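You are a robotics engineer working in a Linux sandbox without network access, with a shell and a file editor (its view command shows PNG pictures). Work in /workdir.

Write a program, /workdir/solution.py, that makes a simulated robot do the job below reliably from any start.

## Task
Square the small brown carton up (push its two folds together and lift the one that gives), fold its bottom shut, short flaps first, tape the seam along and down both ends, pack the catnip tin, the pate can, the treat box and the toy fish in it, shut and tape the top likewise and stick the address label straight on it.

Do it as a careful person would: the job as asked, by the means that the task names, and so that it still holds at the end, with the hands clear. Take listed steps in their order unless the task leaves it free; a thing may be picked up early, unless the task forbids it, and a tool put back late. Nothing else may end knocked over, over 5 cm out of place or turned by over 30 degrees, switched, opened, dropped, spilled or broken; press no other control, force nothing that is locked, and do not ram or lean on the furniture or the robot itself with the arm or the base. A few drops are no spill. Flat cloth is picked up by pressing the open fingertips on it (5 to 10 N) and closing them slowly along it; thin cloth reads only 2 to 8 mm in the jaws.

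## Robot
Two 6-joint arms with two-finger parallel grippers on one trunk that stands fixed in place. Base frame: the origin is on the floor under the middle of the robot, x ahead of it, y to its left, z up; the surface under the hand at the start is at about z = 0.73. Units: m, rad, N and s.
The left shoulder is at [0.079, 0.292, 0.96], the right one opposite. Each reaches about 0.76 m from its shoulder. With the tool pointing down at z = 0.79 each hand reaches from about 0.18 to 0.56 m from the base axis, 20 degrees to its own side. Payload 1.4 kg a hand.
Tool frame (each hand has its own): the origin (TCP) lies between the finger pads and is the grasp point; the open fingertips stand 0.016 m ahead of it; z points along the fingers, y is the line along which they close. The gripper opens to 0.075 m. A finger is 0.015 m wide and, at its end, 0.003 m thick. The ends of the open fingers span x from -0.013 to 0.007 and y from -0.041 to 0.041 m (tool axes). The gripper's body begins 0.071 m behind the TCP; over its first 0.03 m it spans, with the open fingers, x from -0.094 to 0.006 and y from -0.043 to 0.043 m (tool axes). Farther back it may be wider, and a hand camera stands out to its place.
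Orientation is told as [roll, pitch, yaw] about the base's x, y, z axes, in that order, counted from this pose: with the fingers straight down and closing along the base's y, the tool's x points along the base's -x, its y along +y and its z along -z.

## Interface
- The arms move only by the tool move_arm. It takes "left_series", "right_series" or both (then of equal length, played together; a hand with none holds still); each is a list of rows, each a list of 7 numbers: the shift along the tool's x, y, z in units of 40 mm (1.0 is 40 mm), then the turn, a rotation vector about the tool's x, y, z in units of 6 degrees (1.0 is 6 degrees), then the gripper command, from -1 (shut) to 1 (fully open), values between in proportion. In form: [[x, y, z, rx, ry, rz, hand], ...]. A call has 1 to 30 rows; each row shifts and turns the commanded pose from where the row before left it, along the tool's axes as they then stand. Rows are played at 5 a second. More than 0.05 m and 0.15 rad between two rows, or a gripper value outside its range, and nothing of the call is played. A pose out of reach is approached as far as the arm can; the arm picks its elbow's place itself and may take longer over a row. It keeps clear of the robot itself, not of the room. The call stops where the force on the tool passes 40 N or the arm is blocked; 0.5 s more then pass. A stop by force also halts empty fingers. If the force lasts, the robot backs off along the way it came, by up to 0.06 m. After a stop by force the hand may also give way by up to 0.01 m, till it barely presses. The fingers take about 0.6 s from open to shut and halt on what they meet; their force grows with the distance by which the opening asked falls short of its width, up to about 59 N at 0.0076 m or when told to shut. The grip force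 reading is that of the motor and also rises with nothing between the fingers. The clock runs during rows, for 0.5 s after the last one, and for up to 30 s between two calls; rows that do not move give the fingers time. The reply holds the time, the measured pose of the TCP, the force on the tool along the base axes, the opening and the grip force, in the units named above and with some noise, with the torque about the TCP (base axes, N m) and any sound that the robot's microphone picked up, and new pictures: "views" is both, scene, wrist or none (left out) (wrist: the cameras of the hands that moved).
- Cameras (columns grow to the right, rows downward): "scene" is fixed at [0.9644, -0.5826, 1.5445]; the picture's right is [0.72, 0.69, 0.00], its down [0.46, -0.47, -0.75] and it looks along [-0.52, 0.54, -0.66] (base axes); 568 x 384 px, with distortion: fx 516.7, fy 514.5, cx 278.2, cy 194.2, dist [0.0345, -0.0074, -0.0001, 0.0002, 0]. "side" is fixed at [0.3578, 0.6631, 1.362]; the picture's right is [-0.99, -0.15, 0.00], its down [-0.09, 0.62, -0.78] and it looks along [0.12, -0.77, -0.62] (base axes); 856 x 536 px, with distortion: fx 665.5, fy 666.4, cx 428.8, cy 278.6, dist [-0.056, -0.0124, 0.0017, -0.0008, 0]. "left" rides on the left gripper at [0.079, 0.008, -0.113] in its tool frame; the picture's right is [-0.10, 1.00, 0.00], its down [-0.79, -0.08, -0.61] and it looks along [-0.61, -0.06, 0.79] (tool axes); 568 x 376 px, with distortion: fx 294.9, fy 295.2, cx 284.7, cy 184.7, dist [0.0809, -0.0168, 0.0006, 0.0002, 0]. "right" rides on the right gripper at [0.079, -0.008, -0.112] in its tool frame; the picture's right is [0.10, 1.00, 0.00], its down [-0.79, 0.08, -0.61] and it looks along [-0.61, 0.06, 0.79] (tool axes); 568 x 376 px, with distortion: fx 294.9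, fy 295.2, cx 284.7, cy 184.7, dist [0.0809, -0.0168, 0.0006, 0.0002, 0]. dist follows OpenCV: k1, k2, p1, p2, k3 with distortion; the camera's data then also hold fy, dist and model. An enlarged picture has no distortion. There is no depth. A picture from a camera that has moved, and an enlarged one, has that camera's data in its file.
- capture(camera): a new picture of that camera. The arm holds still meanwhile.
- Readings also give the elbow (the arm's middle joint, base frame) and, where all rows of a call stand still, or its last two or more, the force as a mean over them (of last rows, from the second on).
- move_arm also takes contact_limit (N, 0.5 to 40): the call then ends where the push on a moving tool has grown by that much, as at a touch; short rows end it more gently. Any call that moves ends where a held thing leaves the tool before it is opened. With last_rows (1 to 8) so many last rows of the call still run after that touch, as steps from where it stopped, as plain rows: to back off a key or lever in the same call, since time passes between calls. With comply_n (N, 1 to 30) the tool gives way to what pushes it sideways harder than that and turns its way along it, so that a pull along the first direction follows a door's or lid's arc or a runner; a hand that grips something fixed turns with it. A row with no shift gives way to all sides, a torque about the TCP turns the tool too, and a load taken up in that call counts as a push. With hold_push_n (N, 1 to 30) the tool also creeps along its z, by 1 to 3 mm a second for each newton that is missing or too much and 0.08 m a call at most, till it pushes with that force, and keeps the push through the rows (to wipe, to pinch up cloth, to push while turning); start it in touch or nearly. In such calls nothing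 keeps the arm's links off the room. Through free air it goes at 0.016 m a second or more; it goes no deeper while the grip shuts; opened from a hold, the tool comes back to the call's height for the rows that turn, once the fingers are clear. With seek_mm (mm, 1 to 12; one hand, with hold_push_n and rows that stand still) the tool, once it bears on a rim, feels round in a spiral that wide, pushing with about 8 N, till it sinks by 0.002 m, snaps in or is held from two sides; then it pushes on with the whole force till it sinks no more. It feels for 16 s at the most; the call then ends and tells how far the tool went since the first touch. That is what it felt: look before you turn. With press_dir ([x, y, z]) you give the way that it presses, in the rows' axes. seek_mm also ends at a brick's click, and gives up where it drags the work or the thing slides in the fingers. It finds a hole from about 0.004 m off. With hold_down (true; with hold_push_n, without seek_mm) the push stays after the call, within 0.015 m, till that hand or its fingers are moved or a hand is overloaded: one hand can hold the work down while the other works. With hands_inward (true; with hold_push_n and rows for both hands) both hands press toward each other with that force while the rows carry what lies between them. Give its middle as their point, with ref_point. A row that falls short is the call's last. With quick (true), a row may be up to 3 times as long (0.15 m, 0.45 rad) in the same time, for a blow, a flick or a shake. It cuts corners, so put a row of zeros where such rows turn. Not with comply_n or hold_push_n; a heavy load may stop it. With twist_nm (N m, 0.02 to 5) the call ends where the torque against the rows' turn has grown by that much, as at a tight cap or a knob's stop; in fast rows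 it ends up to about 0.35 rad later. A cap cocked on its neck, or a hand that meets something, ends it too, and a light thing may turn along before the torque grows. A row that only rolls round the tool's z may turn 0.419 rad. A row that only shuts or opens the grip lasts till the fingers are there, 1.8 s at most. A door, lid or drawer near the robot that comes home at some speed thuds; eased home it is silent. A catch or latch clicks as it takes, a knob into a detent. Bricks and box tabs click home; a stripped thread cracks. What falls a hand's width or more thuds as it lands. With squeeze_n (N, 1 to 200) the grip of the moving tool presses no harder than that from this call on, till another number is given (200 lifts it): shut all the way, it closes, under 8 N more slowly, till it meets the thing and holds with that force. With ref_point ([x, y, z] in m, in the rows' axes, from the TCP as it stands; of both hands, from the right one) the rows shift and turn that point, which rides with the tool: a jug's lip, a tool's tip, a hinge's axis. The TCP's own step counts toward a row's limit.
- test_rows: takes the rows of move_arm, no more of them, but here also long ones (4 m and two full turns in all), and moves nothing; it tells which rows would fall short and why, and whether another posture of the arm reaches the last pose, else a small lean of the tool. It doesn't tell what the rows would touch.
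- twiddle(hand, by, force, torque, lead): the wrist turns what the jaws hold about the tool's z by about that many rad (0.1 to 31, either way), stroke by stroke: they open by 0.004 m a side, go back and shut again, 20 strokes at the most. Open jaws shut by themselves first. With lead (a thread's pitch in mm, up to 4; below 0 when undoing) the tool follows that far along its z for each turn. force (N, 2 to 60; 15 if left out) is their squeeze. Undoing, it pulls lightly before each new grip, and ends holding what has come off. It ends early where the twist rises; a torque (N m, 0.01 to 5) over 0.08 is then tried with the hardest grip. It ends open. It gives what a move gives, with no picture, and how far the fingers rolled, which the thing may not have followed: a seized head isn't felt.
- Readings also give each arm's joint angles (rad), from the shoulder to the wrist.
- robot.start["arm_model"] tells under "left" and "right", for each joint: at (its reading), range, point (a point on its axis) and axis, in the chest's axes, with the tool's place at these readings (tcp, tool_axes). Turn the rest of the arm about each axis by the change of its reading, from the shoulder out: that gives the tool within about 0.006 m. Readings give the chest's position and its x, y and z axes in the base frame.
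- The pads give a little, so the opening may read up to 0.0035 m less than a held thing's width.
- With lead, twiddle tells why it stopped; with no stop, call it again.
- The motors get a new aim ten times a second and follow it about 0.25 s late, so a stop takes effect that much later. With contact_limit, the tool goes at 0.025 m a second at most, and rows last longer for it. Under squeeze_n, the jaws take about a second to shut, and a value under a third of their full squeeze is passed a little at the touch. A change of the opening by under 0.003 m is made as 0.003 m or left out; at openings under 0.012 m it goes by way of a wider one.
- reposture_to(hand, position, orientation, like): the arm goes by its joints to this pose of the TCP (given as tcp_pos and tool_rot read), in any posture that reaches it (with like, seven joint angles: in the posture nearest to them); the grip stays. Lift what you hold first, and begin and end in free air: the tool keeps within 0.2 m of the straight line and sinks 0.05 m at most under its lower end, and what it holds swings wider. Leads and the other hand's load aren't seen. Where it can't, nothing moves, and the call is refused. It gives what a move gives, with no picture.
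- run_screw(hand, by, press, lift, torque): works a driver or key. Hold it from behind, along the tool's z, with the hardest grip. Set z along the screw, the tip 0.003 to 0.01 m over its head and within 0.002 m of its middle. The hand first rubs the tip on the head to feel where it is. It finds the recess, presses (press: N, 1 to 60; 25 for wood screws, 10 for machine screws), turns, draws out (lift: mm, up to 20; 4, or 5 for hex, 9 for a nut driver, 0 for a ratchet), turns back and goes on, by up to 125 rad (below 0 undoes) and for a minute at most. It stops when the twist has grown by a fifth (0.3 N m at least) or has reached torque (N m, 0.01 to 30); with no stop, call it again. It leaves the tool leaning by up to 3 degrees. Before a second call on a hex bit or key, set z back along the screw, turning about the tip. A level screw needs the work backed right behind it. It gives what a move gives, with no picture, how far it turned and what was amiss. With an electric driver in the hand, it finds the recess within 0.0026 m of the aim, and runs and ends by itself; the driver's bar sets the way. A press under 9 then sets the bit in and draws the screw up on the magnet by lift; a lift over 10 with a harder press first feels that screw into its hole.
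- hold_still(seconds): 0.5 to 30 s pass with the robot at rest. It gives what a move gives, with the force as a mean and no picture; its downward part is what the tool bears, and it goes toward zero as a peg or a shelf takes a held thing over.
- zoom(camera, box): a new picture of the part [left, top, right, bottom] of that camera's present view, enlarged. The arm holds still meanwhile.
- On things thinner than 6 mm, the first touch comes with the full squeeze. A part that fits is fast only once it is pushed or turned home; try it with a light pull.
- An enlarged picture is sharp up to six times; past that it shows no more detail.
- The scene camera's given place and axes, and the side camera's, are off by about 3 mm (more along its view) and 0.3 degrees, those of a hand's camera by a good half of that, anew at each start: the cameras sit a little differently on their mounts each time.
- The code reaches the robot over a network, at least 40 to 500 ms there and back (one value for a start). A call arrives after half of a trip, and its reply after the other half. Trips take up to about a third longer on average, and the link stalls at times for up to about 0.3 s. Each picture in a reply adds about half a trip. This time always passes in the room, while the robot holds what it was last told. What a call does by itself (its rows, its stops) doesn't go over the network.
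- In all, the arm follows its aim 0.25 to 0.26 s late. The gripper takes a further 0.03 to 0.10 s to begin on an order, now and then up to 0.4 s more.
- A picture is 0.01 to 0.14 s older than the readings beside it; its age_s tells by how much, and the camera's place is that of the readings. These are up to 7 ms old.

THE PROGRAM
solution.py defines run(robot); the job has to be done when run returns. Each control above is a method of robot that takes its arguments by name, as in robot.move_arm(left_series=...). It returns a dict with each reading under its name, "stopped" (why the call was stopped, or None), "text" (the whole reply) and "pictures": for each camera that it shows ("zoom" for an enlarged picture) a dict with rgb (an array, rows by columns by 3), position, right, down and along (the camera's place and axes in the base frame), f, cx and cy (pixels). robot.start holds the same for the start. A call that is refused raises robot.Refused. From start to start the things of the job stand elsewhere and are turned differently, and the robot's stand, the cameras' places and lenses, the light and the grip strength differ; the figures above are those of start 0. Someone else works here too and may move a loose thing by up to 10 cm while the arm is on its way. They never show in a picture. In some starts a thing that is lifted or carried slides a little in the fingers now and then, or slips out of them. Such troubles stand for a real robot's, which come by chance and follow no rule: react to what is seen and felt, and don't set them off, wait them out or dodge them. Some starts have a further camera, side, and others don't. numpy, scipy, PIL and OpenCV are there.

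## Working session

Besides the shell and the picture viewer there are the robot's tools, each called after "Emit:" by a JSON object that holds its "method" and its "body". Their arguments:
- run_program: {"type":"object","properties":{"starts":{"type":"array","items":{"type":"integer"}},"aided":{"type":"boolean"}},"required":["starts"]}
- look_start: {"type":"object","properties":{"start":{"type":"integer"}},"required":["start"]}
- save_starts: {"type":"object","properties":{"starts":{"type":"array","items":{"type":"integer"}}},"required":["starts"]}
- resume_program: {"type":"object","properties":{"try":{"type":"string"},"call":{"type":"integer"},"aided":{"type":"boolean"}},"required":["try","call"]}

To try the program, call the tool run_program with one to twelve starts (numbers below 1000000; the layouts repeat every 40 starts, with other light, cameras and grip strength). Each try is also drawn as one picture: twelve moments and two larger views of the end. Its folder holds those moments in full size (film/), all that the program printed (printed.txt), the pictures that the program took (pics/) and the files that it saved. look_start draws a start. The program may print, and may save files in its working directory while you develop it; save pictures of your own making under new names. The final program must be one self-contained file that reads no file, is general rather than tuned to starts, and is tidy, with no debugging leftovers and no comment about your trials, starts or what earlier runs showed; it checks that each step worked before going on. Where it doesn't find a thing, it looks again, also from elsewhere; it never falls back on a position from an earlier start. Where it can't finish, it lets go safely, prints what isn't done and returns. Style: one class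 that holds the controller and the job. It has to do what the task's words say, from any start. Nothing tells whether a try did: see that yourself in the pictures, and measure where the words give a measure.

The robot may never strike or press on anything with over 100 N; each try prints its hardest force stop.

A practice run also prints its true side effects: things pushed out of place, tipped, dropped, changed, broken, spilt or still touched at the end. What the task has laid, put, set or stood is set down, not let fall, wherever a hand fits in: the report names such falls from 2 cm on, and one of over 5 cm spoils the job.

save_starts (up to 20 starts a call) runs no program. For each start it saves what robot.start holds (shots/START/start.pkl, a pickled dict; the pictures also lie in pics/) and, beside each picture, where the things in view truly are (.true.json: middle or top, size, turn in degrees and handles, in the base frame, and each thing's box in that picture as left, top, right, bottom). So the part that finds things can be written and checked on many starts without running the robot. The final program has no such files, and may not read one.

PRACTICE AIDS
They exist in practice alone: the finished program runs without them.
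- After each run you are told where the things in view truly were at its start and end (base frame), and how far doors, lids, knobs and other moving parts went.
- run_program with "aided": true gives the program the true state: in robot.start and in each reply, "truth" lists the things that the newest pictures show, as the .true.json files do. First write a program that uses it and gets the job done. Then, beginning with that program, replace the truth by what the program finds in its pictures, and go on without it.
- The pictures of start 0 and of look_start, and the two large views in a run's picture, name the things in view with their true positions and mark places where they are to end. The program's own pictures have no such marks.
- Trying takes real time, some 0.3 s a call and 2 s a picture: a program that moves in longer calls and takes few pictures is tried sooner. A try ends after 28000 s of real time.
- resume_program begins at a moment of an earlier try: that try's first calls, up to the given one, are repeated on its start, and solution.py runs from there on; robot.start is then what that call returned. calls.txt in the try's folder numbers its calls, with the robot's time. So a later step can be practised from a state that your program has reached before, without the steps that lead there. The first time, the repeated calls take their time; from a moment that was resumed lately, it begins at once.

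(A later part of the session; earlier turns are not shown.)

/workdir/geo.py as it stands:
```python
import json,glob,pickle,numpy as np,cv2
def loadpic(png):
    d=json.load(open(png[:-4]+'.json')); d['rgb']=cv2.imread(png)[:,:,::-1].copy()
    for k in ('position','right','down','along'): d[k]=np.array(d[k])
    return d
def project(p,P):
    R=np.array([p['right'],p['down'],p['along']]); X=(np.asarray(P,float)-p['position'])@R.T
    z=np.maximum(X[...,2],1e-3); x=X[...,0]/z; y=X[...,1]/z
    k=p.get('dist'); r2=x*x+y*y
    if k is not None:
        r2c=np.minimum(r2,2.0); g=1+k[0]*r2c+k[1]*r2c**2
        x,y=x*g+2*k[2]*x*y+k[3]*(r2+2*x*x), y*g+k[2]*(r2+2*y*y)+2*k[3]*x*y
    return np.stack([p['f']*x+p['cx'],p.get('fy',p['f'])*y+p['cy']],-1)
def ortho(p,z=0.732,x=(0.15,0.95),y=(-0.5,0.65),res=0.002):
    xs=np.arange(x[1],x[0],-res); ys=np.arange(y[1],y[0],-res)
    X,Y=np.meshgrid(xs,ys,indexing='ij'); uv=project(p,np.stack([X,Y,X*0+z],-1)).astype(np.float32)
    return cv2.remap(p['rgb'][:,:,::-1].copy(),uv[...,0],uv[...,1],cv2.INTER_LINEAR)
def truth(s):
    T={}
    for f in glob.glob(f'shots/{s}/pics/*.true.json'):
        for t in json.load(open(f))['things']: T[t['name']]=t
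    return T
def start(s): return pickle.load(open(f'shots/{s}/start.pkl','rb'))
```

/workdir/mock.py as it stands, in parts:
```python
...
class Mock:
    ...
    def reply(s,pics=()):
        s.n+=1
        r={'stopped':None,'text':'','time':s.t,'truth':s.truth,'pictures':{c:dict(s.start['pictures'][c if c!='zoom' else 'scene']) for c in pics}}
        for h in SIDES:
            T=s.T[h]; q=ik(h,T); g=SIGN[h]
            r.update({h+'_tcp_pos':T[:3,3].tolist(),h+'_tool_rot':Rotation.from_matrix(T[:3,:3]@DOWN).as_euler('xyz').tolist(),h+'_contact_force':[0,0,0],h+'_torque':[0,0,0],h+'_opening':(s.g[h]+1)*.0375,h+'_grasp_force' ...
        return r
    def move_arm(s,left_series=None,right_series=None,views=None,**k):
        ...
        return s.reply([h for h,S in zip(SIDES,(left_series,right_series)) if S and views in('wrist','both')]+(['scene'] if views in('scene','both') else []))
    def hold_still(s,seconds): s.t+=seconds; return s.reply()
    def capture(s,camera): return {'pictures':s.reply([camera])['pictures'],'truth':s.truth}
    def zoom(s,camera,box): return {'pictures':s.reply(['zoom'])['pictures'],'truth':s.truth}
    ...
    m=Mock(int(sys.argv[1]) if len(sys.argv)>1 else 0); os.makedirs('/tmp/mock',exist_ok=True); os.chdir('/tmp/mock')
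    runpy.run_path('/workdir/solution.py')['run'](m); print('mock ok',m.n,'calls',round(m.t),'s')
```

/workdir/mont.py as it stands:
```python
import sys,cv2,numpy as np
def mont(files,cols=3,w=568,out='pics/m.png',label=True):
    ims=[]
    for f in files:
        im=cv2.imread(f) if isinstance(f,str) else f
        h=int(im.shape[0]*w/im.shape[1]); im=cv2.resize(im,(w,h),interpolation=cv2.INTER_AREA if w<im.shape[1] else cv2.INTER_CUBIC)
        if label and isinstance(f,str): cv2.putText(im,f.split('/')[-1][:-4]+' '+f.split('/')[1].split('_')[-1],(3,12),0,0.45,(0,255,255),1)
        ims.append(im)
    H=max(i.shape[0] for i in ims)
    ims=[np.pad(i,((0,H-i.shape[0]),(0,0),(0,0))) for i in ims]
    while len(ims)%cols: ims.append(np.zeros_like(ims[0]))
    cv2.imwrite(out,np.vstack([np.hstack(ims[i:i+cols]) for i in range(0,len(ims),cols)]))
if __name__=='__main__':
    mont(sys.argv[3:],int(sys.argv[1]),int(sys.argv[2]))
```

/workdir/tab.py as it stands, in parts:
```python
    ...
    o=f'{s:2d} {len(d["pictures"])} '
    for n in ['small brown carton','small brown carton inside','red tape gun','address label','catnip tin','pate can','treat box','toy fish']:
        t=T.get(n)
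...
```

```bash
cd /workdir
mkdir -p src; cat > src/00_head.py <<'E'
"""Erect, tape, pack, close and label a small carton with two soft arms.

All places are in a frame fixed to the grid of the cutting mat; it is square to the base frame and
within a few millimetres of it. The grid also calibrates the arms and the cameras.
"""
import cv2
import numpy as np
from scipy.optimize import least_squares
from scipy.spatial.transform import Rotation

LEFT, RIGHT = HANDS = ("left", "right")
SIGN = {LEFT: 1.0, RIGHT: -1.0}
X, Y, Z = np.eye(3)
DOWN = np.diag([-1.0, 1.0, -1.0])

# Arm. The joints are azimuth, shoulder, elbow, wrist pitch, wrist yaw and roll.
UPPER_ARM, FOREARM, FOREARM_BEND, WRIST = 0.264, 0.25224, 0.24017, 0.074
WRIST_TO_TCP = np.array([0.0439, 0.0, 0.1663])
JOINT_LOW = np.array([-2.5, -1.53, 0.30, -1.53, -1.53, -2.05])
JOINT_HIGH = np.array([2.5, 2.05, 3.05, 1.53, 1.53, 2.05])
STIFFNESS = np.array([80.0, 80.0, 80.0, 10.0, 10.0, 10.0])
FRICTION = np.array([0.006, 0.016, 0.014, 0.012, 0.012, 0.010])
BACKLASH = np.array([0.0031, 0.0015, 0.0012, 0.0013, 0.0008, 0.0012])
FLEX = np.array([0.0, 0.0005, 0.0014, 0.0065, 0.0, 0.0])
TIP, FULL_OPENING = 0.016, 0.075

# Bench.
MAT, GRID = 0.732, 0.05
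E
cat > src/10_geometry.py <<'E'


class Trouble(Exception):
    """A step of the job could not be done."""


# ---------------------------------------------------------------- geometry

def vec(*values):
    return np.array(values, float)


def unit(v):
    return np.asarray(v, float) / np.linalg.norm(v)


def heading(angle):
    return vec(np.cos(angle), np.sin(angle), 0)


def wrap(angle, period=2 * np.pi):
    return (angle + period / 2) % period - period / 2


def rot(v):
    return cv2.Rodrigues(np.asarray(v, float))[0]


def rotvec(R):
    return Rotation.from_matrix(R).as_rotvec()


def pose(p=(0, 0, 0), R=np.eye(3)):
    T = np.eye(4)
    T[:3, :3], T[:3, 3] = R, p
    return T


def inverse(T):
    return pose(-T[:3, :3].T @ T[:3, 3], T[:3, :3].T)


def apply(T, points):
    return np.asarray(points, float) @ T[:3, :3].T + T[:3, 3]


def shifted(T, by):
    return pose(T[:3, 3] + by, T[:3, :3])


def blend(A, B, t):
    turn = rotvec(A[:3, :3].T @ B[:3, :3])
    return pose(A[:3, 3] + t * (B - A)[:3, 3], A[:3, :3] @ rot(t * turn))


def apart(A, B):
    """Distance and angle between two poses."""
    cosine = (np.trace(A[:3, :3].T @ B[:3, :3]) - 1) / 2
    return np.linalg.norm((A - B)[:3, 3]), np.arccos(np.clip(cosine, -1, 1))


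def tool(tip, along, closing):
    """Tool pose with the fingertips at `tip`, the fingers `along` and the jaws `closing`."""
    z = unit(along)
    x = unit(np.cross(closing, z))
    return pose(tip - TIP * z, np.stack([x, np.cross(z, x), z], 1))


# ---------------------------------------------------------------- kinematics

def chain(hand, q):
    """Tool pose, and a point on each joint's axis with that axis."""
    out, across = heading(q[0]), heading(q[0] + np.pi / 2)

    def link(angle):
        return out * np.sin(angle) + Z * np.cos(angle)

    base = vec(0.06, 0.3 * SIGN[hand], 0.96)
    shoulder = base + 0.02 * out
    elbow = shoulder + UPPER_ARM * link(q[1])
    wrist = elbow + FOREARM * link(q[1] + q[2] - FOREARM_BEND)
    ahead, hinge = link(q[1:4].sum()), link(q[1:4].sum() - np.pi / 2)
    centre = wrist + WRIST * ahead
    z = ahead * np.cos(q[4]) + across * np.sin(q[4])
    side = across * np.cos(q[4]) - ahead * np.sin(q[4])
    c, s = np.cos(q[5]), np.sin(q[5])
    R = np.stack([side * s - hinge * c, side * c + hinge * s, z], 1)
    return (pose(centre + R @ WRIST_TO_TCP, R),
            np.array([base, shoulder, elbow, wrist, centre, centre]),
            np.array([Z, across, across, across, hinge, z]))


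def joints_for(hand, T):
    """Joint angles for a tool pose; they lie outside their ranges where it is out of reach."""
    R = T[:3, :3]
    centre = T[:3, 3] - R @ WRIST_TO_TCP - vec(0.06, 0.3 * SIGN[hand], 0.96)
    azimuth = np.arctan2(centre[1], centre[0])
    out, across = heading(azimuth), heading(azimuth + np.pi / 2)
    pitch = np.arctan2(R[:, 2] @ out, R[2, 2]) % (2 * np.pi)
    hinge = Z * np.sin(pitch) - out * np.cos(pitch)
    r, h = centre @ out - 0.02 - WRIST * np.sin(pitch), centre[2] - WRIST * np.cos(pitch)
    c = (r * r + h * h - UPPER_ARM ** 2 - FOREARM ** 2) / (2 * UPPER_ARM * FOREARM)
    bend = np.arccos(max(c, -1)) if c < 1 else -np.sqrt(2 * (c - 1))
    shoulder = np.arctan2(r, h) - np.arctan2(FOREARM * np.sin(bend), UPPER_ARM + FOREARM * np.cos(bend))
    elbow = bend + FOREARM_BEND
    return vec(azimuth, shoulder, elbow, pitch - shoulder - elbow,
               np.arcsin(np.clip(R[:, 2] @ across, -1, 1)), np.arctan2(R[:, 1] @ hinge, -R[:, 0] @ hinge))


def joint_margin(q):
    return np.min(np.minimum(q - JOINT_LOW, JOINT_HIGH - q))


def joint_torques(points, axes, at, force):
    return np.cross(axes, at - points) @ force


def own_weight(hand, q):
    """Torque of the arm's own weight on each joint."""
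    _, p, axes = chain(hand, q)
    links = [(1.3, (p[1] + p[2]) / 2), (0.95, (p[2] + p[3]) / 2), (0.45, (p[3] + p[4]) / 2 + 0.03 * axes[4]),
             (0.4, p[4]), (0.65, p[4] + 0.08 * axes[5])]
    return sum(joint_torques(p, axes, at, -9.81 * mass * Z) * (np.arange(6) <= i + 1)
               for i, (mass, at) in enumerate(links))


def read_pose(reply, hand):
    turn = Rotation.from_euler("xyz", reply[hand + "_tool_rot"]).as_matrix()
    return pose(reply[hand + "_tcp_pos"], turn @ DOWN)
E
cat > src/20_pictures.py <<'E'


# ---------------------------------------------------------------- pictures

def stated_pose(picture):
    axes = np.stack([picture["right"], picture["down"], picture["along"]], 1)
    return pose(picture["position"], Rotation.from_matrix(axes).as_matrix())


def rays(picture, pixels):
    """Rays through pixels, in the camera's axes."""
    lens = np.array([[picture["f"], 0, picture["cx"]], [0, picture.get("fy", picture["f"]), picture["cy"]],
                     [0, 0, 1]])
    xy = cv2.undistortPoints(np.asarray(pixels, float).reshape(-1, 1, 2), lens,
                             np.asarray(picture.get("dist", np.zeros(5)), float)).reshape(-1, 2)
    return np.c_[xy, np.ones(len(xy))]


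def project(picture, points):
    """Pixels of points; those behind or far beside the camera fall outside the picture."""
    p = apply(inverse(picture["pose"]), points)
    depth = np.maximum(p[..., 2], 1e-4)
    x, y = p[..., 0] / depth, p[..., 1] / depth
    k1, k2, p1, p2 = picture.get("dist", np.zeros(5))[:4]
    x, y = np.clip(x, -4, 4), np.clip(y, -4, 4)
    r2 = np.minimum(x * x + y * y, 2.0)
    gain = 1 + k1 * r2 + k2 * r2 * r2
    u = x * gain + 2 * p1 * x * y + p2 * (r2 + 2 * x * x)
    v = y * gain + 2 * p2 * x * y + p1 * (r2 + 2 * y * y)
    return np.stack([picture["f"] * u + picture["cx"], picture.get("fy", picture["f"]) * v + picture["cy"]], -1)


def mat_mask(rgb):
    hue, sat, val = cv2.split(cv2.cvtColor(cv2.GaussianBlur(rgb, (0, 0), 1.2), cv2.COLOR_RGB2HSV))
    return ((hue > 52) & (hue < 90) & (sat > 30) & (sat < 190) & (val > 25)).astype(np.uint8)


def grid_ridges(picture):
    """Rays to points on the mat's lines, and the normal of the plane through each bit of line."""
    mask = cv2.morphologyEx(mat_mask(picture["rgb"]), cv2.MORPH_CLOSE, np.ones((3, 3)))
    mask = cv2.erode(mask, np.ones((9, 9)), borderValue=0) > 0
    if mask.sum() < 500:
        return None
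    grey = cv2.GaussianBlur(np.log(picture["rgb"].astype(np.float32).sum(2) + 20), (0, 0), 1.3)
    gx, gy = (cv2.Sobel(grey, cv2.CV_32F, *order) / 8 for order in ((1, 0), (0, 1)))
    xx, yy, xy = (cv2.Sobel(grey, cv2.CV_32F, *order) / 4 for order in ((2, 0), (0, 2), (1, 1)))
    a, b, c = (cv2.GaussianBlur(term * mask, (0, 0), 3.5)
               for term in (xx * xx + xy * xy, xy * (xx + yy), yy * yy + xy * xy))
    angle = np.arctan2(2 * b, a - c) / 2
    nx, ny = np.cos(angle), np.sin(angle)
    curve = xx * nx * nx + 2 * xy * nx * ny + yy * ny * ny
    step = -(gx * nx + gy * ny) / np.minimum(curve, -1e-6)
    noise = np.median(np.abs(xx + yy - curve)[mask])
    on = mask & (curve < -max(4 * noise, 0.002)) & (abs(step) < 0.55) & (np.hypot(2 * b, a - c) > (a + c) / 2)
    if on.sum() < 150:
        return None
    pixels = np.argwhere(on)[:, ::-1] + np.c_[nx[on], ny[on]] * step[on][:, None]
    to_points = rays(picture, pixels)
    normals = np.cross(to_points, rays(picture, pixels + np.c_[-ny[on], nx[on]]))
    return to_points, normals / np.linalg.norm(normals, axis=1)[:, None]


def pose_on_grid(picture, guess, pivot):
    """Camera pose that puts the mat's lines on multiples of GRID, and its information matrix.

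    The guess may be turned some degrees about `pivot`; the nearest grid cell is taken.
    """
    ridges = grid_ridges(picture)
    if ridges is None:
        return None
    to_points, normals = ridges
    R, each = guess[:3, :3], np.arange(len(normals))
    for scale in (0.15, 0.1, 0.07, 0.05, 0.04, 0.03, 0.03):
        n = normals @ R.T
        runs = np.argmin(abs(n[:, :2]), 1)
        error, slope = n[each, runs], np.cross(n, np.eye(3)[runs])
        weight = (abs(n[each, 1 - runs]) > 0.3) / (1 + (error / scale) ** 2) ** 2
        R = rot(np.linalg.solve(slope.T @ (slope * weight[:, None]) + np.eye(3) / 2, -slope.T @ (weight * error))) @ R
    steep = -(to_points @ R.T)[:, 2] / np.linalg.norm(to_points, axis=1)
    keep = (abs(error) < 0.12) & (steep > 0.35)
    to_points, axis, steep, each = to_points[keep], 1 - runs[keep], steep[keep], np.arange(keep.sum())
    if min((axis == 0).sum(), (axis == 1).sum()) < 50:
        return None
    eye = pivot + R @ guess[:3, :3].T @ (guess[:3, 3] - pivot)
    d = to_points @ R.T
    heights = eye[2] - MAT + np.arange(-0.03, 0.03, 0.001)
    waves = np.exp(2j * np.pi / GRID * (eye[axis] - heights[:, None] * d[each, axis] / d[:, 2])) * steep ** 2
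    phases = np.array([waves[:, axis == a].sum(1) for a in (0, 1)])
    best = np.argmax(abs(phases).sum(0))
    eye = np.r_[eye[:2] - np.angle(phases[:, best]) * GRID / (2 * np.pi), MAT + heights[best]]
    for scale in (6, 4, 3, 2, 1.5, 1, 0.7, 0.7, 0.7):
        d, height = to_points @ R.T, eye[2] - MAT
        aside = np.round((eye[axis] - height * d[each, axis] / d[:, 2]) / GRID) * GRID - eye[axis]
        n = (np.eye(3)[axis] * height + np.outer(aside, Z)) / np.hypot(height, aside)[:, None]
        gain = picture["f"] / np.linalg.norm((n @ R)[:, :2], axis=1)
        error = (n * d).sum(1) * gain
        slope = np.c_[np.cross(d, n), -n * d[:, 2:] / height] * gain[:, None]
        weight = 1 / (1 + (error / scale) ** 2) ** 2
        information = slope.T @ (slope * weight[:, None]) + np.eye(6)
        step = np.linalg.solve(information, -slope.T @ (weight * error))
        R, eye = rot(step[:3]) @ R, eye + step[3:]
    return (pose(eye, R), information) if np.mean(abs(error) < 1) > 0.75 else None
E
cat > src/50_control.py <<'E'


class Packer:
    """The controller of both arms and the job that they do."""

    def __init__(self, robot):
        self.robot = robot
        self.reply = robot.start
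        self.command = {h: read_pose(self.reply, h) for h in HANDS}
        self.goal = {h: joints_for(h, self.command[h]) for h in HANDS}
        self.opening = {h: FULL_OPENING for h in HANDS}
        self.drift = {h: np.zeros(6) for h in HANDS}  # the way each joint last moved, -1 to 1
        self.trim = {h: np.zeros(6) for h in HANDS}
        self.load = {h: None for h in HANDS}  # weight held and its place in the tool's frame
        self.push = {h: np.zeros(3) for h in HANDS}
        self.offsets = {h: np.zeros(6) for h in HANDS}
        self.shift = {h: np.zeros(3) for h in HANDS}
        self.mount = {h: inverse(self.command[h]) @ stated_pose(self.reply["pictures"][h]) for h in HANDS}

    # ------------------------------------------------------------ where the hands are

    def joints(self, hand):
        return joints_for(hand, read_pose(self.reply, hand))

    def play(self, hand, q):
        """How far the links stand from the motors through flex and backlash."""
        return FLEX * own_weight(hand, q) - BACKLASH * self.drift[hand]

    def pose_at(self, hand, q):
        return shifted(chain(hand, q + self.offsets[hand] + FLEX * own_weight(hand, q))[0], self.shift[hand])

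    def here(self, hand):
        """Where the tool truly is."""
        return self.pose_at(hand, self.joints(hand) - BACKLASH * self.drift[hand])

    def aim(self, hand):
        """Where the tool was last sent."""
        return self.pose_at(hand, self.goal[hand])

    def solve(self, hand, T):
        q = joints_for(hand, shifted(T, -self.shift[hand])) - self.offsets[hand]
        return q - FLEX * own_weight(hand, q)

    def margin(self, hand, *poses):
        return min(joint_margin(joints_for(hand, shifted(T, -self.shift[hand])) - self.offsets[hand]) for T in poses)

    # ------------------------------------------------------------ moving

    def order(self, hand, q):
        """The pose to command so that the soft joints come to rest at q."""
        self.drift[hand] = np.clip(self.drift[hand] + (q - self.goal[hand]) / 0.004, -1, 1)
        self.goal[hand] = q
        T, points, axes = chain(hand, q)
        torque = joint_torques(points, axes, apply(T, TIP * Z), self.push[hand])
        if self.load[hand]:
            weight, centre = self.load[hand]
            torque = torque + joint_torques(points, axes, apply(T, centre), weight * Z)
        lead = (0.85 * FRICTION + BACKLASH) * self.drift[hand] + self.trim[hand] + torque / STIFFNESS
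        return chain(hand, np.clip(q + lead, JOINT_LOW, JOINT_HIGH))[0]

    def send(self, tracks, openings=None, **options):
        """Play joint tracks of equal length, one entry a row."""
        rows = {h: [] for h in tracks}
        for i in range(len(next(iter(tracks.values())))):
            orders = {h: self.order(h, track[i]) for h, track in tracks.items()}
            parts = 1 + int(max(max(np.divide(apart(self.command[h], T), (0.048, 0.145))) for h, T in orders.items()))
            for hand, T in orders.items():
                if openings and hand in openings:
                    self.opening[hand] = openings[hand][i]
                begin = self.command[hand]
                for part in range(1, parts + 1):
                    reached = blend(begin, T, part / parts)
                    step = inverse(self.command[hand]) @ reached
                    grip = np.clip(2 * self.opening[hand] / FULL_OPENING - 1, -1, 1)
                    rows[hand].append(np.r_[step[:3, 3] / 0.04, rotvec(step[:3, :3]) / np.radians(6), grip].tolist())
                    self.command[hand] = reached
        for first in range(0, len(next(iter(rows.values()))), 30):
            series = {h + "_series": r[first:first + 30] for h, r in rows.items()}
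            self.reply = self.robot.move_arm(**series, **options)
            if self.reply["stopped"]:
                self.take_up(tracks)
                return False
        return True

    def take_up(self, hands):
        """Go on from where a stopped call has left the hands."""
        print("A move was stopped:", self.reply["stopped"])
        for hand in hands:
            self.command[hand] = read_pose(self.reply, hand)
            self.goal[hand] = self.joints(hand)
            self.drift[hand], self.trim[hand] = np.zeros(6), np.zeros(6)

    def move(self, speed=0.12, **paths):
        """Take each named hand in straight lines through a pose or a list of poses, in step."""
        paths = {h: [self.aim(h)] + (p if isinstance(p, list) else [p]) for h, p in paths.items()}
        tracks = {h: [] for h in paths}
        for leg in range(len(next(iter(paths.values()))) - 1):
            length = max(max(np.multiply(apart(p[leg], p[leg + 1]), (1, 0.25))) for p in paths.values())
            count = max(1, int(np.ceil(length / (0.2 * speed) - 0.01)))
            for hand, p in paths.items():
                tracks[hand] += [self.solve(hand, blend(p[leg], p[leg + 1], (i + 1) / count)) for i in range(count)]
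        return self.send(tracks)

    def swing(self, **targets):
        """Take each named hand to a pose by the straight way of its joints."""
        ends = {h: self.solve(h, T) for h, T in targets.items()}
        count = 2 + int(max(np.max(abs(q - self.goal[h])) for h, q in ends.items()) / 0.1)
        for hand in ends:
            self.trim[hand] = np.zeros(6)
        return self.send({h: np.linspace(self.goal[h], q, count + 1)[1:] for h, q in ends.items()})

    def settle(self, *hands, within=0.0015, tries=4):
        """Work off what friction has left between the hands and their aims."""
        for _ in range(tries):
            late = [h for h in hands if max(np.multiply(apart(self.here(h), self.aim(h)), (1, 0.12))) > within]
            if not late:
                return
            for hand in late:
                error = self.goal[hand] - self.joints(hand) + BACKLASH * self.drift[hand]
                onward = error * self.drift[hand] > 0
                back = ~onward & (abs(error) > 0.003)
                self.drift[hand] = np.where(back | onward, np.sign(error), self.drift[hand])
                self.trim[hand] = self.trim[hand] + np.clip(np.where(onward | back, error, 0), -0.05, 0.05)
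            self.send({h: [self.goal[h]] for h in late})

    def grip(self, squeeze=200, **openings):
        """Set the jaws of each named hand and give them time."""
        self.opening.update(openings)
        self.send({h: [self.goal[h]] * 2 for h in openings}, squeeze_n=squeeze)

    # ------------------------------------------------------------ looking and calibrating

    def look(self, hand):
        """A picture of a hand's camera with its true pose."""
        self.reply = self.robot.move_arm(views="wrist", **{
            hand + "_series": [[0] * 6 + [2 * self.opening[hand] / FULL_OPENING - 1]]})
        return dict(self.reply["pictures"][hand], pose=self.here(hand) @ self.mount[hand], camera=hand)

    def calibrate(self):
        """Look over the bench from several postures and fit each arm's errors to the mat's grid."""
        postures = [((0.33, 0.20, 1.03), -0.35, 0.0, -0.3), ((0.40, 0.26, 1.02), -0.4, 0.2, -1.6),
                    ((0.47, 0.16, 1.02), -0.5, -0.55, -1.5), ((0.42, 0.17, 0.92), 0.25, -0.3, -0.4),
                    ((0.36, 0.13, 0.96), -0.1, -0.5, 1.2), ((0.46, 0.20, 1.00), -0.3, 0.3, 1.4),
                    ((0.52, 0.20, 0.98), -0.85, 0.0, 0.4), ((0.38, 0.24, 0.97), 0.05, 0.1, -0.2)]
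        self.opening = {h: 0.0 for h in HANDS}
        sights, pictures = [], []
        for (x, y, z), pitch, roll, yaw in postures:
            self.swing(**{h: pose((x, 0.03 + SIGN[h] * y, z),
                                  rot(pitch * Y) @ rot(SIGN[h] * roll * X) @ rot(SIGN[h] * yaw * Z) @ DOWN)
                          for h in HANDS})
            for hand in HANDS:
                picture, q = self.look(hand), self.joints(hand)
                pictures.append((picture, q - BACKLASH * self.drift[hand]))
                found = pose_on_grid(picture, picture["pose"], self.here(hand)[:3, 3])
                if found:
                    sights.append((hand, q + self.play(hand, q), *found))
        if min(sum(s[0] == h for s in sights) for h in HANDS) < 3:
            raise Trouble("the mat's grid is not seen well enough to calibrate the arms")
        self.fit_arms(sights)
        return [dict(p, pose=self.pose_at(p["camera"], q) @ self.mount[p["camera"]]) for p, q in pictures]

    def fit_arms(self, sights):
        """Joint offsets, base shift and camera mount of each arm from camera poses on the grid."""
        slips = [(camera @ inverse(self.mount[h]) - chain(h, q)[0])[:2, 3] for h, q, camera, _ in sights]
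        common = np.angle(np.exp(2j * np.pi / GRID * np.array(slips)).sum(0)) * GRID / (2 * np.pi)
        spread = np.r_[0.01, 0.015, 0.015, 0.07, 0.07, 0.07, [0.03] * 3, [0.0017] * 3, [0.003] * 3]
        floor = np.diag([0.0025] * 3 + [0.0006] * 3) ** 2
        for hand in HANDS:
            own = [(q, camera, np.linalg.inv(np.linalg.cholesky(np.linalg.inv(information) + floor)))
                   for h, q, camera, information in sights if h == hand]

            def misfit(x, parts):
                mount, rows = pose(x[9:12]) @ self.mount[hand] @ pose(R=rot(x[12:])), []
                for q, camera, weight in own:
                    model = shifted(chain(hand, q + x[:6])[0], x[6:9] + np.r_[common, 0]) @ mount
                    turn, slip = rotvec(camera[:3, :3] @ model[:3, :3].T), (camera - model)[:3, 3]
                    rows.append(weight @ np.r_[turn, wrap(slip[:2], GRID), slip[2]] if parts == 6 else turn / 0.005)
                return np.r_[np.ravel(rows), x / spread]

            x = least_squares(misfit, np.zeros(15), args=(3,), loss="soft_l1", x_scale=spread).x
            x[6:9] = np.mean([(chain(hand, q)[0] - chain(hand, q + x[:6])[0])[:3, 3] for q, _, _ in own], 0)
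            for loss in ("soft_l1", "cauchy"):
                x = least_squares(misfit, x, args=(6,), loss=loss, f_scale=2, x_scale=spread).x
            self.note("calibration", hand, len(own), x * 1000, common * 1000, np.abs(misfit(x, 6)[:-15]).reshape(-1, 6).max(1))  #dev
            self.offsets[hand], self.shift[hand] = x[:6], x[6:9] + np.r_[common, 0]
            self.mount[hand] = pose(x[9:12]) @ self.mount[hand] @ pose(R=rot(x[12:]))
        self.common = common  #dev
E
cat > dev/devlib.py <<'E'


import pickle, base64, zlib, traceback
np.set_printoptions(precision=3, suppress=True, linewidth=220)
class Tap:
    """Counts calls, logs them, keeps the newest truth."""
    def __init__(s, robot): s.r=robot; s.start=robot.start; s.Refused=robot.Refused; s.n=0; s.truth={}; s.log=[]; s.owner=None; s.t=0
    def __getattr__(s, name):
        def f(**k):
            r=getattr(s.r,name)(**k); s.n+=1; s.t=r.get('time',s.t)
            if r.get('pictures'):
                for t in r.get('truth') or []: s.truth[t['name']]=dict(t,call=s.n)
            o=s.owner
            if 'time' in r: s.log.append(dict(n=s.n,r={a:b for a,b in r.items() if a not in('pictures','truth')},cmd=dict(o.command),goal=dict(o.goal),drift=dict(o.drift),moved=[h for h in HANDS if h+'_series' in k]))
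            odd=[l for l in r['text'].split('\n') if not l.startswith(('time','left_','right_','chest','left joints allow','right joints allow')) and 'of its own' not in l and l.strip()]
            if odd and name!='capture': o.note('TEXT',' | '.join(odd)[:400])
            return r
        return f
class Dev(Packer):
    def __init__(s, robot):
        s.out=open('notes.txt','w'); tap=Tap(robot); tap.owner=s
        if STATE:
            s.__dict__.update(pickle.loads(zlib.decompress(base64.b64decode(STATE)))); s.robot=tap; tap.n=s.calls
        else: Packer.__init__(s,tap)
    def note(s,*a):
        print('[%d %.0fs]'%(s.robot.n,s.robot.t),*[round(float(x),4) if isinstance(x,float) else x for x in a],file=s.out,flush=True)
    def mark(s,name):
        s.reply=s.robot.hold_still(seconds=0.5); s.calls=s.robot.n
        d={k:v for k,v in s.__dict__.items() if k not in('robot','out')}
        pickle.dump(d,open('ck_%s.pkl'%name,'wb')); s.note('MARK',name)
    def w(s,*p): return vec(*p)+vec(*(np.round((s.common+[.005,0])/.05)*.05-[.005,0]),0)
    def snap(s,name,at=None,size=0.5,cams=('scene','side')):
        for c in cams:
            if at is None: p=s.robot.capture(camera=c)['pictures'][c]
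            else:
                if not hasattr(s,'fixed'): s.fixed={}
                if c not in s.fixed:
                    p=s.robot.capture(camera=c)['pictures'][c]; s.fixed[c]=dict(p,pose=stated_pose(p),rgb=None,shape=p['rgb'].shape)
                p=s.fixed[c]; u,v=project(p,vec(*at)); H,W=p['shape'][:2]; r=min(W/2,p['f']*size/2/np.linalg.norm(p['pose'][:3,3]-at))
                u=np.clip(u,r,W-r); v=np.clip(v,r*H/W,H-r*H/W)
                p=s.robot.zoom(camera=c,box=[int(u-r),int(v-r*H/W),int(u+r),int(v+r*H/W)])['pictures']['zoom']
            cv2.imwrite('s%04d_%s_%s.jpg'%(s.robot.n,name,c),p['rgb'][:,:,::-1])
        s.tell(name,len(cams))
    def tell(s,name,back=2):
        T={k:t for k,t in s.robot.truth.items() if t['call']>s.robot.n-back}; o=[]
        for k,t in sorted(T.items()):
            k=k.replace('small brown carton','').strip()
            if 'now' in t: o.append('%s=%.0f'%(''.join(x[0] for x in k.split()[:2]),t['now']))
            elif k in getattr(s,'watch',('','red tape gun')) or k not in('','red tape gun','inside','catnip tin','pate can','treat box','toy fish','address label','label feeder'): o.append('%s%s y%s t%s'%(k,t.get('centre'),t.get('yaw'),t.get('tilt')))
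        s.note('SNAP',name,' '.join(o))
    def keep(s,name,p): pickle.dump(p,open('p_%s.pkl'%name,'wb')); return p
    def err(s,name,*hands):
        for h in hands:
            A,B=s.here(h),s.aim(h); s.note(name,h,'tip',apply(A,TIP*Z),'err mm',((apply(A,TIP*Z)-apply(B,TIP*Z))*1000).round(1),'deg',np.degrees(rotvec(A[:3,:3]@B[:3,:3].T)).round(1),'F',s.reply[h+'_contact_force'],'open',s.reply[h+'_opening'])
def run(robot):
    s=Dev(robot)
    try: experiment(s)
    except Exception: s.note(traceback.format_exc()); print(traceback.format_exc()[-600:])
    pickle.dump(s.robot.log,open('log.pkl','wb'))
E
cat > build.py <<'E'
"""build.py [experiment.py [checkpoint.pkl]]: no argument builds the final program."""
import sys,glob,base64,zlib,pickle
src=''.join(open(f).read() for f in sorted(glob.glob('/workdir/src/*.py')))
if len(sys.argv)==1:
    src=''.join(l for l in src.splitlines(True) if not l.rstrip().endswith('#dev'))
else:
    st=''
    if len(sys.argv)>2:
        b=open(sys.argv[2],'rb').read(); st=base64.b64encode(zlib.compress(b)).decode(); print('resume at call',pickle.loads(b)['calls'])
    src+=open('/workdir/dev/devlib.py').read()+open(sys.argv[1]).read()+'\nSTATE=%r\n'%st
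open('/workdir/solution.py','w').write(src); compile(src,'solution.py','exec')
E
cat > dev/e2.py <<'E'
def experiment(s):
    try: s.keep('survey',s.calibrate())
    except Trouble: s.common=np.zeros(2)
    s.mark('cal')
    # gun close-ups: camera straight above
    for i,(x,y) in enumerate(((.62,.31),(.5,.34),(.40,.33))):
        R=rot(-.45*Y)@rot(-.45*X)@rot(1.5*Z)@DOWN if i==0 else rot(-.45*X)@rot(1.5*Z)@DOWN
        T=pose(vec(x,y,1.02)-R@s.mount[LEFT][:3,3],R); s.note(s.margin(LEFT,T))
        s.swing(left=T); s.err('swing',LEFT); s.settle(LEFT); s.err('settled',LEFT)
        p=s.keep('gun%d'%i,s.look(LEFT)); u,v=project(p,vec(x,y,.77)); r=60 if i==0 else 130
        z=s.robot.zoom(camera=LEFT,box=[int(u-r),int(max(v-r*.66,0)),int(u+r),int(v+r*.66)])['pictures']['zoom']; s.keep('gunz%d'%i,dict(z,pose=p['pose']))
    # gripper seen by the other hand
    s.opening[LEFT]=.075
    for i,a in enumerate((0,1.57)):
        s.swing(left=pose((.42,.25,.88),rot(a*Z)@DOWN),right=pose((.42,-.08,.92),rot(.6*X)@rot(1.57*Z)@DOWN)); s.err('swing',*HANDS); s.settle(*HANDS); s.err('settled',*HANDS)
        s.keep('hand%d'%i,dict(s.look(RIGHT),tool=s.here(LEFT)))
    # does reposture_to set the command absolutely?
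    for i in range(3):
        T=shifted(s.command[RIGHT],vec(0,-.002 if i else -.06,0))
        s.reply=s.robot.reposture_to(hand=RIGHT,position=T[:3,3].tolist(),orientation=Rotation.from_matrix(T[:3,:3]@DOWN).as_euler('xyz').tolist())
        s.command[RIGHT]=T; s.goal[RIGHT]=s.joints(RIGHT); s.note('reposture',joints_for(RIGHT,T)-s.joints(RIGHT))
    # squaring
    A=s.w(.46,.245,MAT); H=s.w(.46,.035,MAT+.002)
    tl=lambda p,t: tool(p,(0,-np.sin(t),-np.cos(t)),X)
    tr=lambda p,t: tool(p,(0,np.sin(t),-np.cos(t)),-X)
    s.opening={LEFT:.06,RIGHT:.06}
    s.swing(left=tl(A+vec(0,.025,.1),.3),right=tr(H+vec(0,-.175,.1),.3)); s.err('swing',*HANDS)
    s.move(left=tl(A+vec(0,.022,.02),.3),right=tr(H+vec(0,-.172,.02),.3)); s.settle(*HANDS); s.err('over',*HANDS)
    s.move(.04,left=tl(A+vec(0,.022,.004),.3),right=tr(H+vec(0,-.172,.002),.3)); s.settle(*HANDS); s.err('down',*HANDS)
    s.snap('down',(.46,.08,.78),.6); s.mark('down')
    s.move(.03,left=tl(A+vec(0,.008,.004),.3),right=tr(H+vec(0,-.156,.002),.3)); s.err('touch',*HANDS)
    for a in (10,20,35,50,65):
        t=np.radians(a)
        s.move(.04,left=tl(A+vec(0,.006,.004),.3),right=tr(H+vec(0,-.15*np.cos(t)-.002,.15*np.sin(t)-.006),.3)); s.err('push',*HANDS)
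        s.snap('a%d'%a,(.46,.08,.78),.6,('scene',))
    s.move(.06,left=shifted(s.aim(LEFT),vec(0,.02,0)),right=shifted(s.aim(RIGHT),vec(0,-.1,.02)))
    s.snap('free',(.46,.08,.78),.6)
    s.robot.hold_still(seconds=10); s.snap('later',(.46,.08,.78),.6,('scene',))
E
cat >> mock.py <<'E'
E
sed -i 's/^    def hold_still(s,seconds)/    def reposture_to(s,hand,position,orientation,**k): s.T[hand]=pose(position,Rotation.from_euler("xyz",orientation).as_matrix()@DOWN); return s.reply()\n&/' mock.py
sed -i "s/    runpy.run_path('\/workdir\/solution.py')\['run'\](m);/    G=runpy.run_path('\/workdir\/solution.py'); G['Packer'].fit_arms=lambda s,x: setattr(s,'common',np.zeros(2)); G['run'](m);/" mock.py
python3 build.py dev/e2.py && python3 mock.py && grep -v "err mm" /tmp/mock/notes.txt | head
```

```text
iment(s)
         ~~~~~~~~~~^^^
  File "/workdir/solution.py", line 516, in experiment
    z=s.robot.zoom(camera=LEFT,box=[int(u-r),int(max(v-r*.66,0)),int(u+r),int(v+r*.66)])['pictures']['zoom']; s.keep('gunz%d'%i,dict(z,pose=p['pose']))
      ~~~~~~~~~~~~^^^^^^^^^^^^^^^^^^^^^^^^^^^^^^^^^^^^^^^^^^^^^^^^^^^^^^^^^^^^^^^^^^^^^^
  File "/workdir/solution.py", line 461, in f
    odd=[l for l in r['text'].split('\n') if not l.startswith(('time','left_','right_','chest','left joints allow','right joints allow')) and 'of its own' not in l and l.strip()]
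                    ~^^^^^^^^
KeyError: 'text'

mock ok 32 calls 51 s
[25 41s] MARK cal
[25 41s] -0.9659
[32 51s] Traceback (most recent call last):
  File "/workdir/solution.py", line 503, in run
    try: experiment(s)
         ~~~~~~~~~~^^^
  File "/workdir/solution.py", line 516, in experiment
    z=s.robot.zoom(camera=LEFT,box=[int(u-r),int(max(v-r*.66,0)),int(u+r),int(v+r*.66)])['pictures']['zoom']; s.keep('gunz%d'%i,dict(z,pose=p['pose']))
      ~~~~~~~~~~~~^^^^^^^^^^^^^^^^^^^^^^^^^^^^^^^^^^^^^^^^^^^^^^^^^^^^^^^^^^^^^^^^^^^^^^
  File "/workdir/solution.py", line 461, in f
```

```bash
cd /workdir; python3 - <<'E'
import re
p='src/50_control.py'; s=open(p).read()
s=s.replace('''    def calibrate(self):''','''    def viewpoint(self, hand, eye, target):
        """An easy tool pose that has the camera at `eye` and `target` in view beyond the fingers."""
        sight = unit(np.subtract(target, eye))
        poses = []
        for angle in np.arange(0, 2 * np.pi, 0.15):
            R = rot(angle * sight) @ tool(Z, sight, np.cross(sight, X + Z))[:3, :3] @ rot(0.35 * Y)
            poses.append(pose(eye - R @ self.mount[hand][:3, 3], R))
        return max(poses, key=lambda T: min(self.margin(hand, T), 0.25)
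                   - 0.02 * np.linalg.norm(self.solve(hand, T) - self.goal[hand]))

    def calibrate(self):''')
open(p,'w').write(s)
p='dev/e2.py'; s=open(p).read()
s=re.sub(r"        R=rot\(-.45\*Y\).*\n        T=pose.*?; s.note","        T=s.viewpoint(LEFT,vec(x-(.04 if i==0 else 0),y,.98 if i==0 else 1.04),vec(x,y,.76)); s.note",s)
s=s.replace("    # gun close-ups","    s.opening[LEFT]=.075\n    # gun close-ups")
open(p,'w').write(s)
E
sed -i "s/r\['text'\].split/r.get('text','').split/" dev/devlib.py
python3 build.py dev/e2.py && python3 mock.py && grep -v "err mm" /tmp/mock/notes.txt | cut -c1-100| head -5
```

```text
mock ok 94 calls 119 s
[25 41s] MARK cal
[25 41s] 0.4147
[32 49s] 0.3292
[39 56s] 0.3192
[59 78s] reposture [ 0.  0. -0.  0. -0.  0.]
```

Emit:
{"method": "run_program", "body": {"starts": [0], "aided": true}}

```text
start 0: the program ran to its end; ended at 116 s after 93 calls; force stops 0; side effects: none; picture: runs/007_start0/film.png
truly, at the start (base frame, m): small brown carton middle [0.46, 0.14, 0.734], turned -90.0 degrees; catnip tin middle [0.368, -0.196, 0.75], turned 91.0 degrees; small brown carton inside top [0.415, 0.14, 0.81], turned -90.0 degrees; pate can middle [0.418, -0.288, 0.747], turned -147.0 degrees; treat box middle [0.448, -0.195, 0.748], turned -87.0 degrees; toy fish middle [0.657, -0.101, 0.743], turned -46.0 degrees; address label middle [0.59, -0.24, 0.807], turned -90.0 degrees; small brown carton left bottom flap middle [0.375, 0.17, 0.74], turned to 0.0 degrees (shut 90.0, open 0.0); small brown carton front bottom flap middle [0.371, 0.14, 0.734], turned to 0.0 degrees (shut 90.0, open 0.0); small brown carton left wall middle [0.46, 0.17, 0.74], turned to 2.0 degrees (shut 90.0, open 0.0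); small brown carton back bottom flap middle [0.371, -0.01, 0.743], turned to 0.0 degrees (shut 90.0, open 0.0); small brown carton left top flap middle [0.545, 0.17, 0.74], turned to 0.0 degrees (shut 90.0, open 0.0); small brown carton front top flap middle [0.549, 0.14, 0.734], turned to 0.0 degrees (shut 90.0, open 0.0); small brown carton back wall middle [0.46, -0.01, 0.743], turned to 178.0 degrees (shut 90.0, open 0.0); small brown carton right bottom flap middle [0.375, -0.04, 0.736], turned to -0.0 degrees (shut 90.0, open 0.0); red tape gun middle [0.489, 0.344, 0.761], turned 2.0 degrees
truly, at the end (base frame, m): small brown carton middle [0.46, 0.147, 0.734], turned -91.0 degrees; catnip tin middle [0.368, -0.196, 0.75], turned 91.0 degrees; small brown carton inside top [0.415, 0.147, 0.81], turned -91.0 degrees; pate can middle [0.418, -0.288, 0.747], turned -147.0 degrees; treat box middle [0.448, -0.195, 0.748], turned -87.0 degrees; toy fish middle [0.657, -0.101, 0.743], turned -46.0 degrees; address label middle [0.59, -0.24, 0.807], turned -90.0 degrees; red tape gun middle [0.489, 0.344, 0.761], turned 2.0 degrees; small brown carton left wall middle [0.46, 0.177, 0.74], turned to 2.0 degrees (shut 90.0, open 0.0); small brown carton left top flap middle [0.545, 0.176, 0.74], turned to 0.0 degrees (shut 90.0, open 0.0); small brown carton left bottom flap middle [0.375, 0.178, 0.74], turned to 0.0 degrees (shut 90.0, open 0.0); small brown carton front top flap middle [0.549, 0.146, 0.734], turned to 0.0 degrees (shut 90.0, open 0.0); small brown carton front bottom flap middle [0.371, 0.148, 0.734], turned to 0.0 degrees (shut 90.0, open 0.0); small brown carton right wall middle [0.458, -0.034, 0.736], turned to 2.0 degrees (shut 90.0, open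 0.0); small brown carton back wall middle [0.458, -0.003, 0.743], turned to 178.0 degrees (shut 90.0, open 0.0); small brown carton right top flap middle [0.543, -0.034, 0.736], turned to -0.0 degrees (shut 90.0, open 0.0)
truly, parts that move: small brown carton left bottom flap turns from 90 (shut) to 0 (open) degrees: 0 at the start, 0 to 0 on the way, 0 at the end; small brown carton front bottom flap turns from 90 (shut) to 0 (open) degrees: 0 at the start, 0 to 0 on the way, 0 at the end; small brown carton left wall turns from 90 (shut) to 0 (open) degrees: 2 at the start, 2 to 2 on the way, 2 at the end; small brown carton back bottom flap turns from 90 (shut) to 0 (open) degrees: 0 at the start, 0 to 0 on the way, 0 at the end; small brown carton left top flap turns from 90 (shut) to 0 (open) degrees: 0 at the start, 0 to 0 on the way, 0 at the end; small brown carton front top flap turns from 90 (shut) to 0 (open) degrees: 0 at the start, 0 to 0 on the way, 0 at the end; small brown carton back wall turns from 90 (shut) to 0 (open) degrees: 178 at the start, 178 to 178 on the way, 178 at the end; small brown carton right bottom flap turns from 90 (shut) to 0 (open) degrees: -0 at the start, -0 to -0 on the way, -0 at the end
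```

```bash
cd /workdir; cat > last.sh <<'E'
ls -dt /workdir/runs/*/ | head -${1:-1} | sed 's#/workdir/##; s#/$##'
E
R=$(sh last.sh); cat $R/notes.txt; python3 mont.py 3 568 $R/s0*.jpg
```

```text
[24 39s] calibration left 8 [  4.069  -8.005   3.185  90.598 -10.742 -35.387  21.362  -3.636  -4.45   -2.079   1.173  -0.038  -1.948   3.042   1.293] [-3.987  0.896] [ 0.828  0.855  0.543 11.441  2.293  1.405  1.324  2.167]
[24 39s] calibration right 5 [  0.872  -5.     -6.987 -57.901 -18.084  -4.533 -15.626  -3.957  -0.092  -1.45    1.062  -0.394  -1.915   0.69    0.087] [-3.987  0.896] [0.938 0.583 1.229 1.065 1.109]
[25 40s] MARK cal
[25 40s] 0.3953
[26 44s] swing left tip [0.597 0.28  0.832] err mm [-2.  -1.2 -0.4] deg [-0.9 -0.   1.2] F [-6.1, 1.1, -0.3] open 0.0749
[29 46s] settled left tip [0.599 0.281 0.833] err mm [-0.4  0.1  0.8] deg [0.2 0.  0.2] F [-6.4, 2.0, -0.1] open 0.0749
[31 47s] 0.3392
[32 49s] swing left tip [0.489 0.312 0.887] err mm [-3.5  0.4 -4.8] deg [0.2 0.7 0.1] F [3.6, -0.4, -1.0] open 0.0749
[36 53s] settled left tip [0.496 0.312 0.894] err mm [2.7 0.7 2.2] deg [-0.2 -0.3 -0.1] F [1.6, -1.2, -1.4] open 0.0749
[38 53s] 0.3536
[39 55s] swing left tip [0.401 0.303 0.886] err mm [-1.   2.2 -5.2] deg [ 0.3  1.4 -1.1] F [4.3, -0.4, 0.3] open 0.0749
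[43 58s] settled left tip [0.402 0.302 0.894] err mm [0.1 1.3 2.2] deg [ 0.2 -0.1 -0.1] F [-3.2, -0.1, -0.4] open 0.0749
[46 62s] swing left tip [0.42  0.25  0.865] err mm [0.4 0.2 1.2] deg [ 0.1 -0.  -0.8] F [-4.0, 0.5, 0.8] open 0.0749
[46 62s] swing right tip [ 0.419 -0.073  0.907] err mm [-0.9 -2.   0.2] deg [-0.4  0.4 -0.7] F [0.9, -1.5, 1.0] open 0.0
[50 65s] settled left tip [0.42  0.25  0.863] err mm [-0.3  0.2 -0.5] deg [-0.1  0.1 -0.3] F [0.7, 0.1, 0.9] open 0.0749
[50 65s] settled right tip [ 0.42  -0.071  0.905] err mm [-0.4 -0.1 -2. ] deg [-0.2  0.2 -0. ] F [-2.2, -1.2, -0.4] open 0.0
[52 70s] swing left tip [0.418 0.25  0.86 ] err mm [-1.7 -0.1 -4.1] deg [ 0.   1.  -1.4] F [3.9, -1.4, 0.1] open 0.0749
[52 70s] swing right tip [ 0.419 -0.072  0.905] err mm [-1.2 -0.9 -1.7] deg [-0.3  0.4  0.1] F [-2.8, -1.1, -0.5] open 0.0
[56 73s] settled left tip [0.42  0.251 0.865] err mm [-0.3  0.7  1. ] deg [-0.   0.  -0.2] F [-2.3, 0.4, -1.2] open 0.0749
[56 73s] settled right tip [ 0.419 -0.071  0.907] err mm [-0.8 -0.4 -0.2] deg [-0.3 -0.1  0.3] F [4.1, 1.2, 0.6] open 0.0
[58 75s] reposture [ 0.003 -0.022  0.014  0.018  0.018 -0.032]
[59 75s] reposture [-0.001 -0.024  0.011  0.013  0.015 -0.012]
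[60 76s] reposture [-0.002 -0.025  0.014  0.008  0.015 -0.01 ]
[62 84s] swing left tip [0.455 0.271 0.832] err mm [-0.2  0.8 -0.2] deg [0.2 0.4 1.3] F [-4.0, 0.9, 0.1] open 0.06
[62 84s] swing right tip [ 0.454 -0.141  0.836] err mm [-1.4 -1.1  2.3] deg [ 0.  -0.2  0.1] F [-4.5, -2.3, -0.2] open 0.0595
[67 88s] over left tip [0.456 0.267 0.754] err mm [0.7 0.1 1.9] deg [-0.2 -0.2  0.1] F [-1.2, -0.3, -0.2] open 0.06
[67 88s] over right tip [ 0.454 -0.138  0.751] err mm [-1.3 -1.3 -2.8] deg [ 0.   0.6 -0.4] F [-0.4, -0.6, -1.7] open 0.0595
[72 93s] down left tip [0.454 0.267 0.736] err mm [-0.5  0.2 -0.2] deg [0.3 0.1 0. ] F [-3.0, -0.6, 0.7] open 0.06
[72 93s] down right tip [ 0.451 -0.138  0.733] err mm [-3.6 -1.  -2.7] deg [-0.1  0.7 -0. ] F [0.7, -1.0, 3.3] open 0.0595
[76 93s] SNAP down red tape gun[0.489, 0.344, 0.761] y2.0 t0 [0.46, 0.14, 0.734] y-90.0 t0 bb=0 bt=0 bw=178 ft=0 lb=0 lt=0 lw=2 rt=-0 rw=2
[77 94s] MARK down
[78 95s] touch left tip [0.455 0.252 0.736] err mm [ 0.2 -1.1  0.3] deg [ 0.3  0.1 -0.3] F [-2.8, 1.3, 1.1] open 0.06
[78 95s] touch right tip [ 0.452 -0.124  0.734] err mm [-2.7 -3.  -2.3] deg [ 0.2  0.4 -0.1] F [-3.5, -2.6, 1.7] open 0.0595
[79 96s] push left tip [0.455 0.252 0.736] err mm [0.3 0.8 0.4] deg [ 0.4  0.1 -0.1] F [-2.3, 1.5, 0.5] open 0.06
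[79 96s] push right tip [ 0.448 -0.118  0.74 ] err mm [ -6.5  -3.7 -13.6] deg [-0.5  1.4 -0. ] F [0.3, -0.5, -2.0] open 0.0595
[80 96s] SNAP a10 red tape gun[0.489, 0.344, 0.761] y2.0 t0 [0.46, 0.147, 0.734] y-91.0 t0 bb=0 bw=178 lb=0 lt=0 lw=2 rb=-0 rt=-0 rw=2
[81 98s] push left tip [0.456 0.251 0.736] err mm [ 0.7 -0.1  0.2] deg [ 0.4 -0.1 -0.1] F [-1.6, -0.2, 0.7] open 0.06
[81 98s] push right tip [ 0.45  -0.111  0.767] err mm [ -5.4  -3.  -12.2] deg [-0.2  1.3  0.1] F [0.8, -0.1, -1.4] open 0.0595
[82 98s] SNAP a20 red tape gun[0.489, 0.344, 0.761] y2.0 t0 [0.46, 0.147, 0.734] y-91.0 t0 bb=0 bw=178 lb=0 lt=0 lw=2 rb=-0 rt=-0 rw=2
[83 100s] push left tip [0.456 0.251 0.736] err mm [ 0.8 -0.1  0.2] deg [ 0.4 -0.1 -0.1] F [-2.7, 0.0, 1.1] open 0.06
[83 100s] push right tip [ 0.451 -0.089  0.801] err mm [ -4.2   0.5 -13.3] deg [-0.4  1.1  0.1] F [0.1, -1.4, -0.3] open 0.0595
[84 100s] SNAP a35 red tape gun[0.489, 0.344, 0.761] y2.0 t0 [0.46, 0.147, 0.734] y-91.0 t0 bb=0 bw=178 lb=0 lt=0 lw=2 rb=-0 rt=-0 rw=2
[85 101s] push left tip [0.456 0.251 0.736] err mm [0.8 0.  0.3] deg [ 0.4 -0.1 -0.1] F [-2.1, 0.0, 1.2] open 0.06
[85 101s] push right tip [ 0.454 -0.064  0.835] err mm [-1.5 -0.9 -8. ] deg [-0.   0.4  0.3] F [-3.4, -1.8, -0.1] open 0.0595
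[86 101s] SNAP a50 red tape gun[0.489, 0.344, 0.761] y2.0 t0 [0.46, 0.147, 0.734] y-91.0 t0 bw=178 ft=0 lb=0 lt=0 lw=2 rb=-0 rt=-0 rw=2
[87 103s] push left tip [0.456 0.251 0.736] err mm [0.8 0.  0.2] deg [ 0.4 -0.1 -0.1] F [-1.9, 0.6, 2.4] open 0.06
[87 103s] push right tip [ 0.454 -0.032  0.862] err mm [-1.  -1.3 -1.7] deg [ 0.2 -0.1  0.1] F [-4.5, -3.0, -0.6] open 0.0595
[88 103s] SNAP a65 red tape gun[0.489, 0.344, 0.761] y2.0 t0 [0.46, 0.147, 0.734] y-91.0 t0 bt=0 bw=178 fb=0 ft=0 lb=0 lt=0 lw=2 rw=2
[91 105s] SNAP free red tape gun[0.489, 0.344, 0.761] y2.0 t0 [0.46, 0.147, 0.734] y-91.0 t0 bt=0 bw=178 fb=0 ft=0 lb=0 lt=0 lw=2 rt=-0 rw=2
[93 116s] SNAP later red tape gun[0.489, 0.344, 0.761] y2.0 t0 [0.46, 0.147, 0.734] y-91.0 t0 bw=178 fb=0 ft=0 lb=0 lt=0 lw=2 rt=-0 rw=2
```

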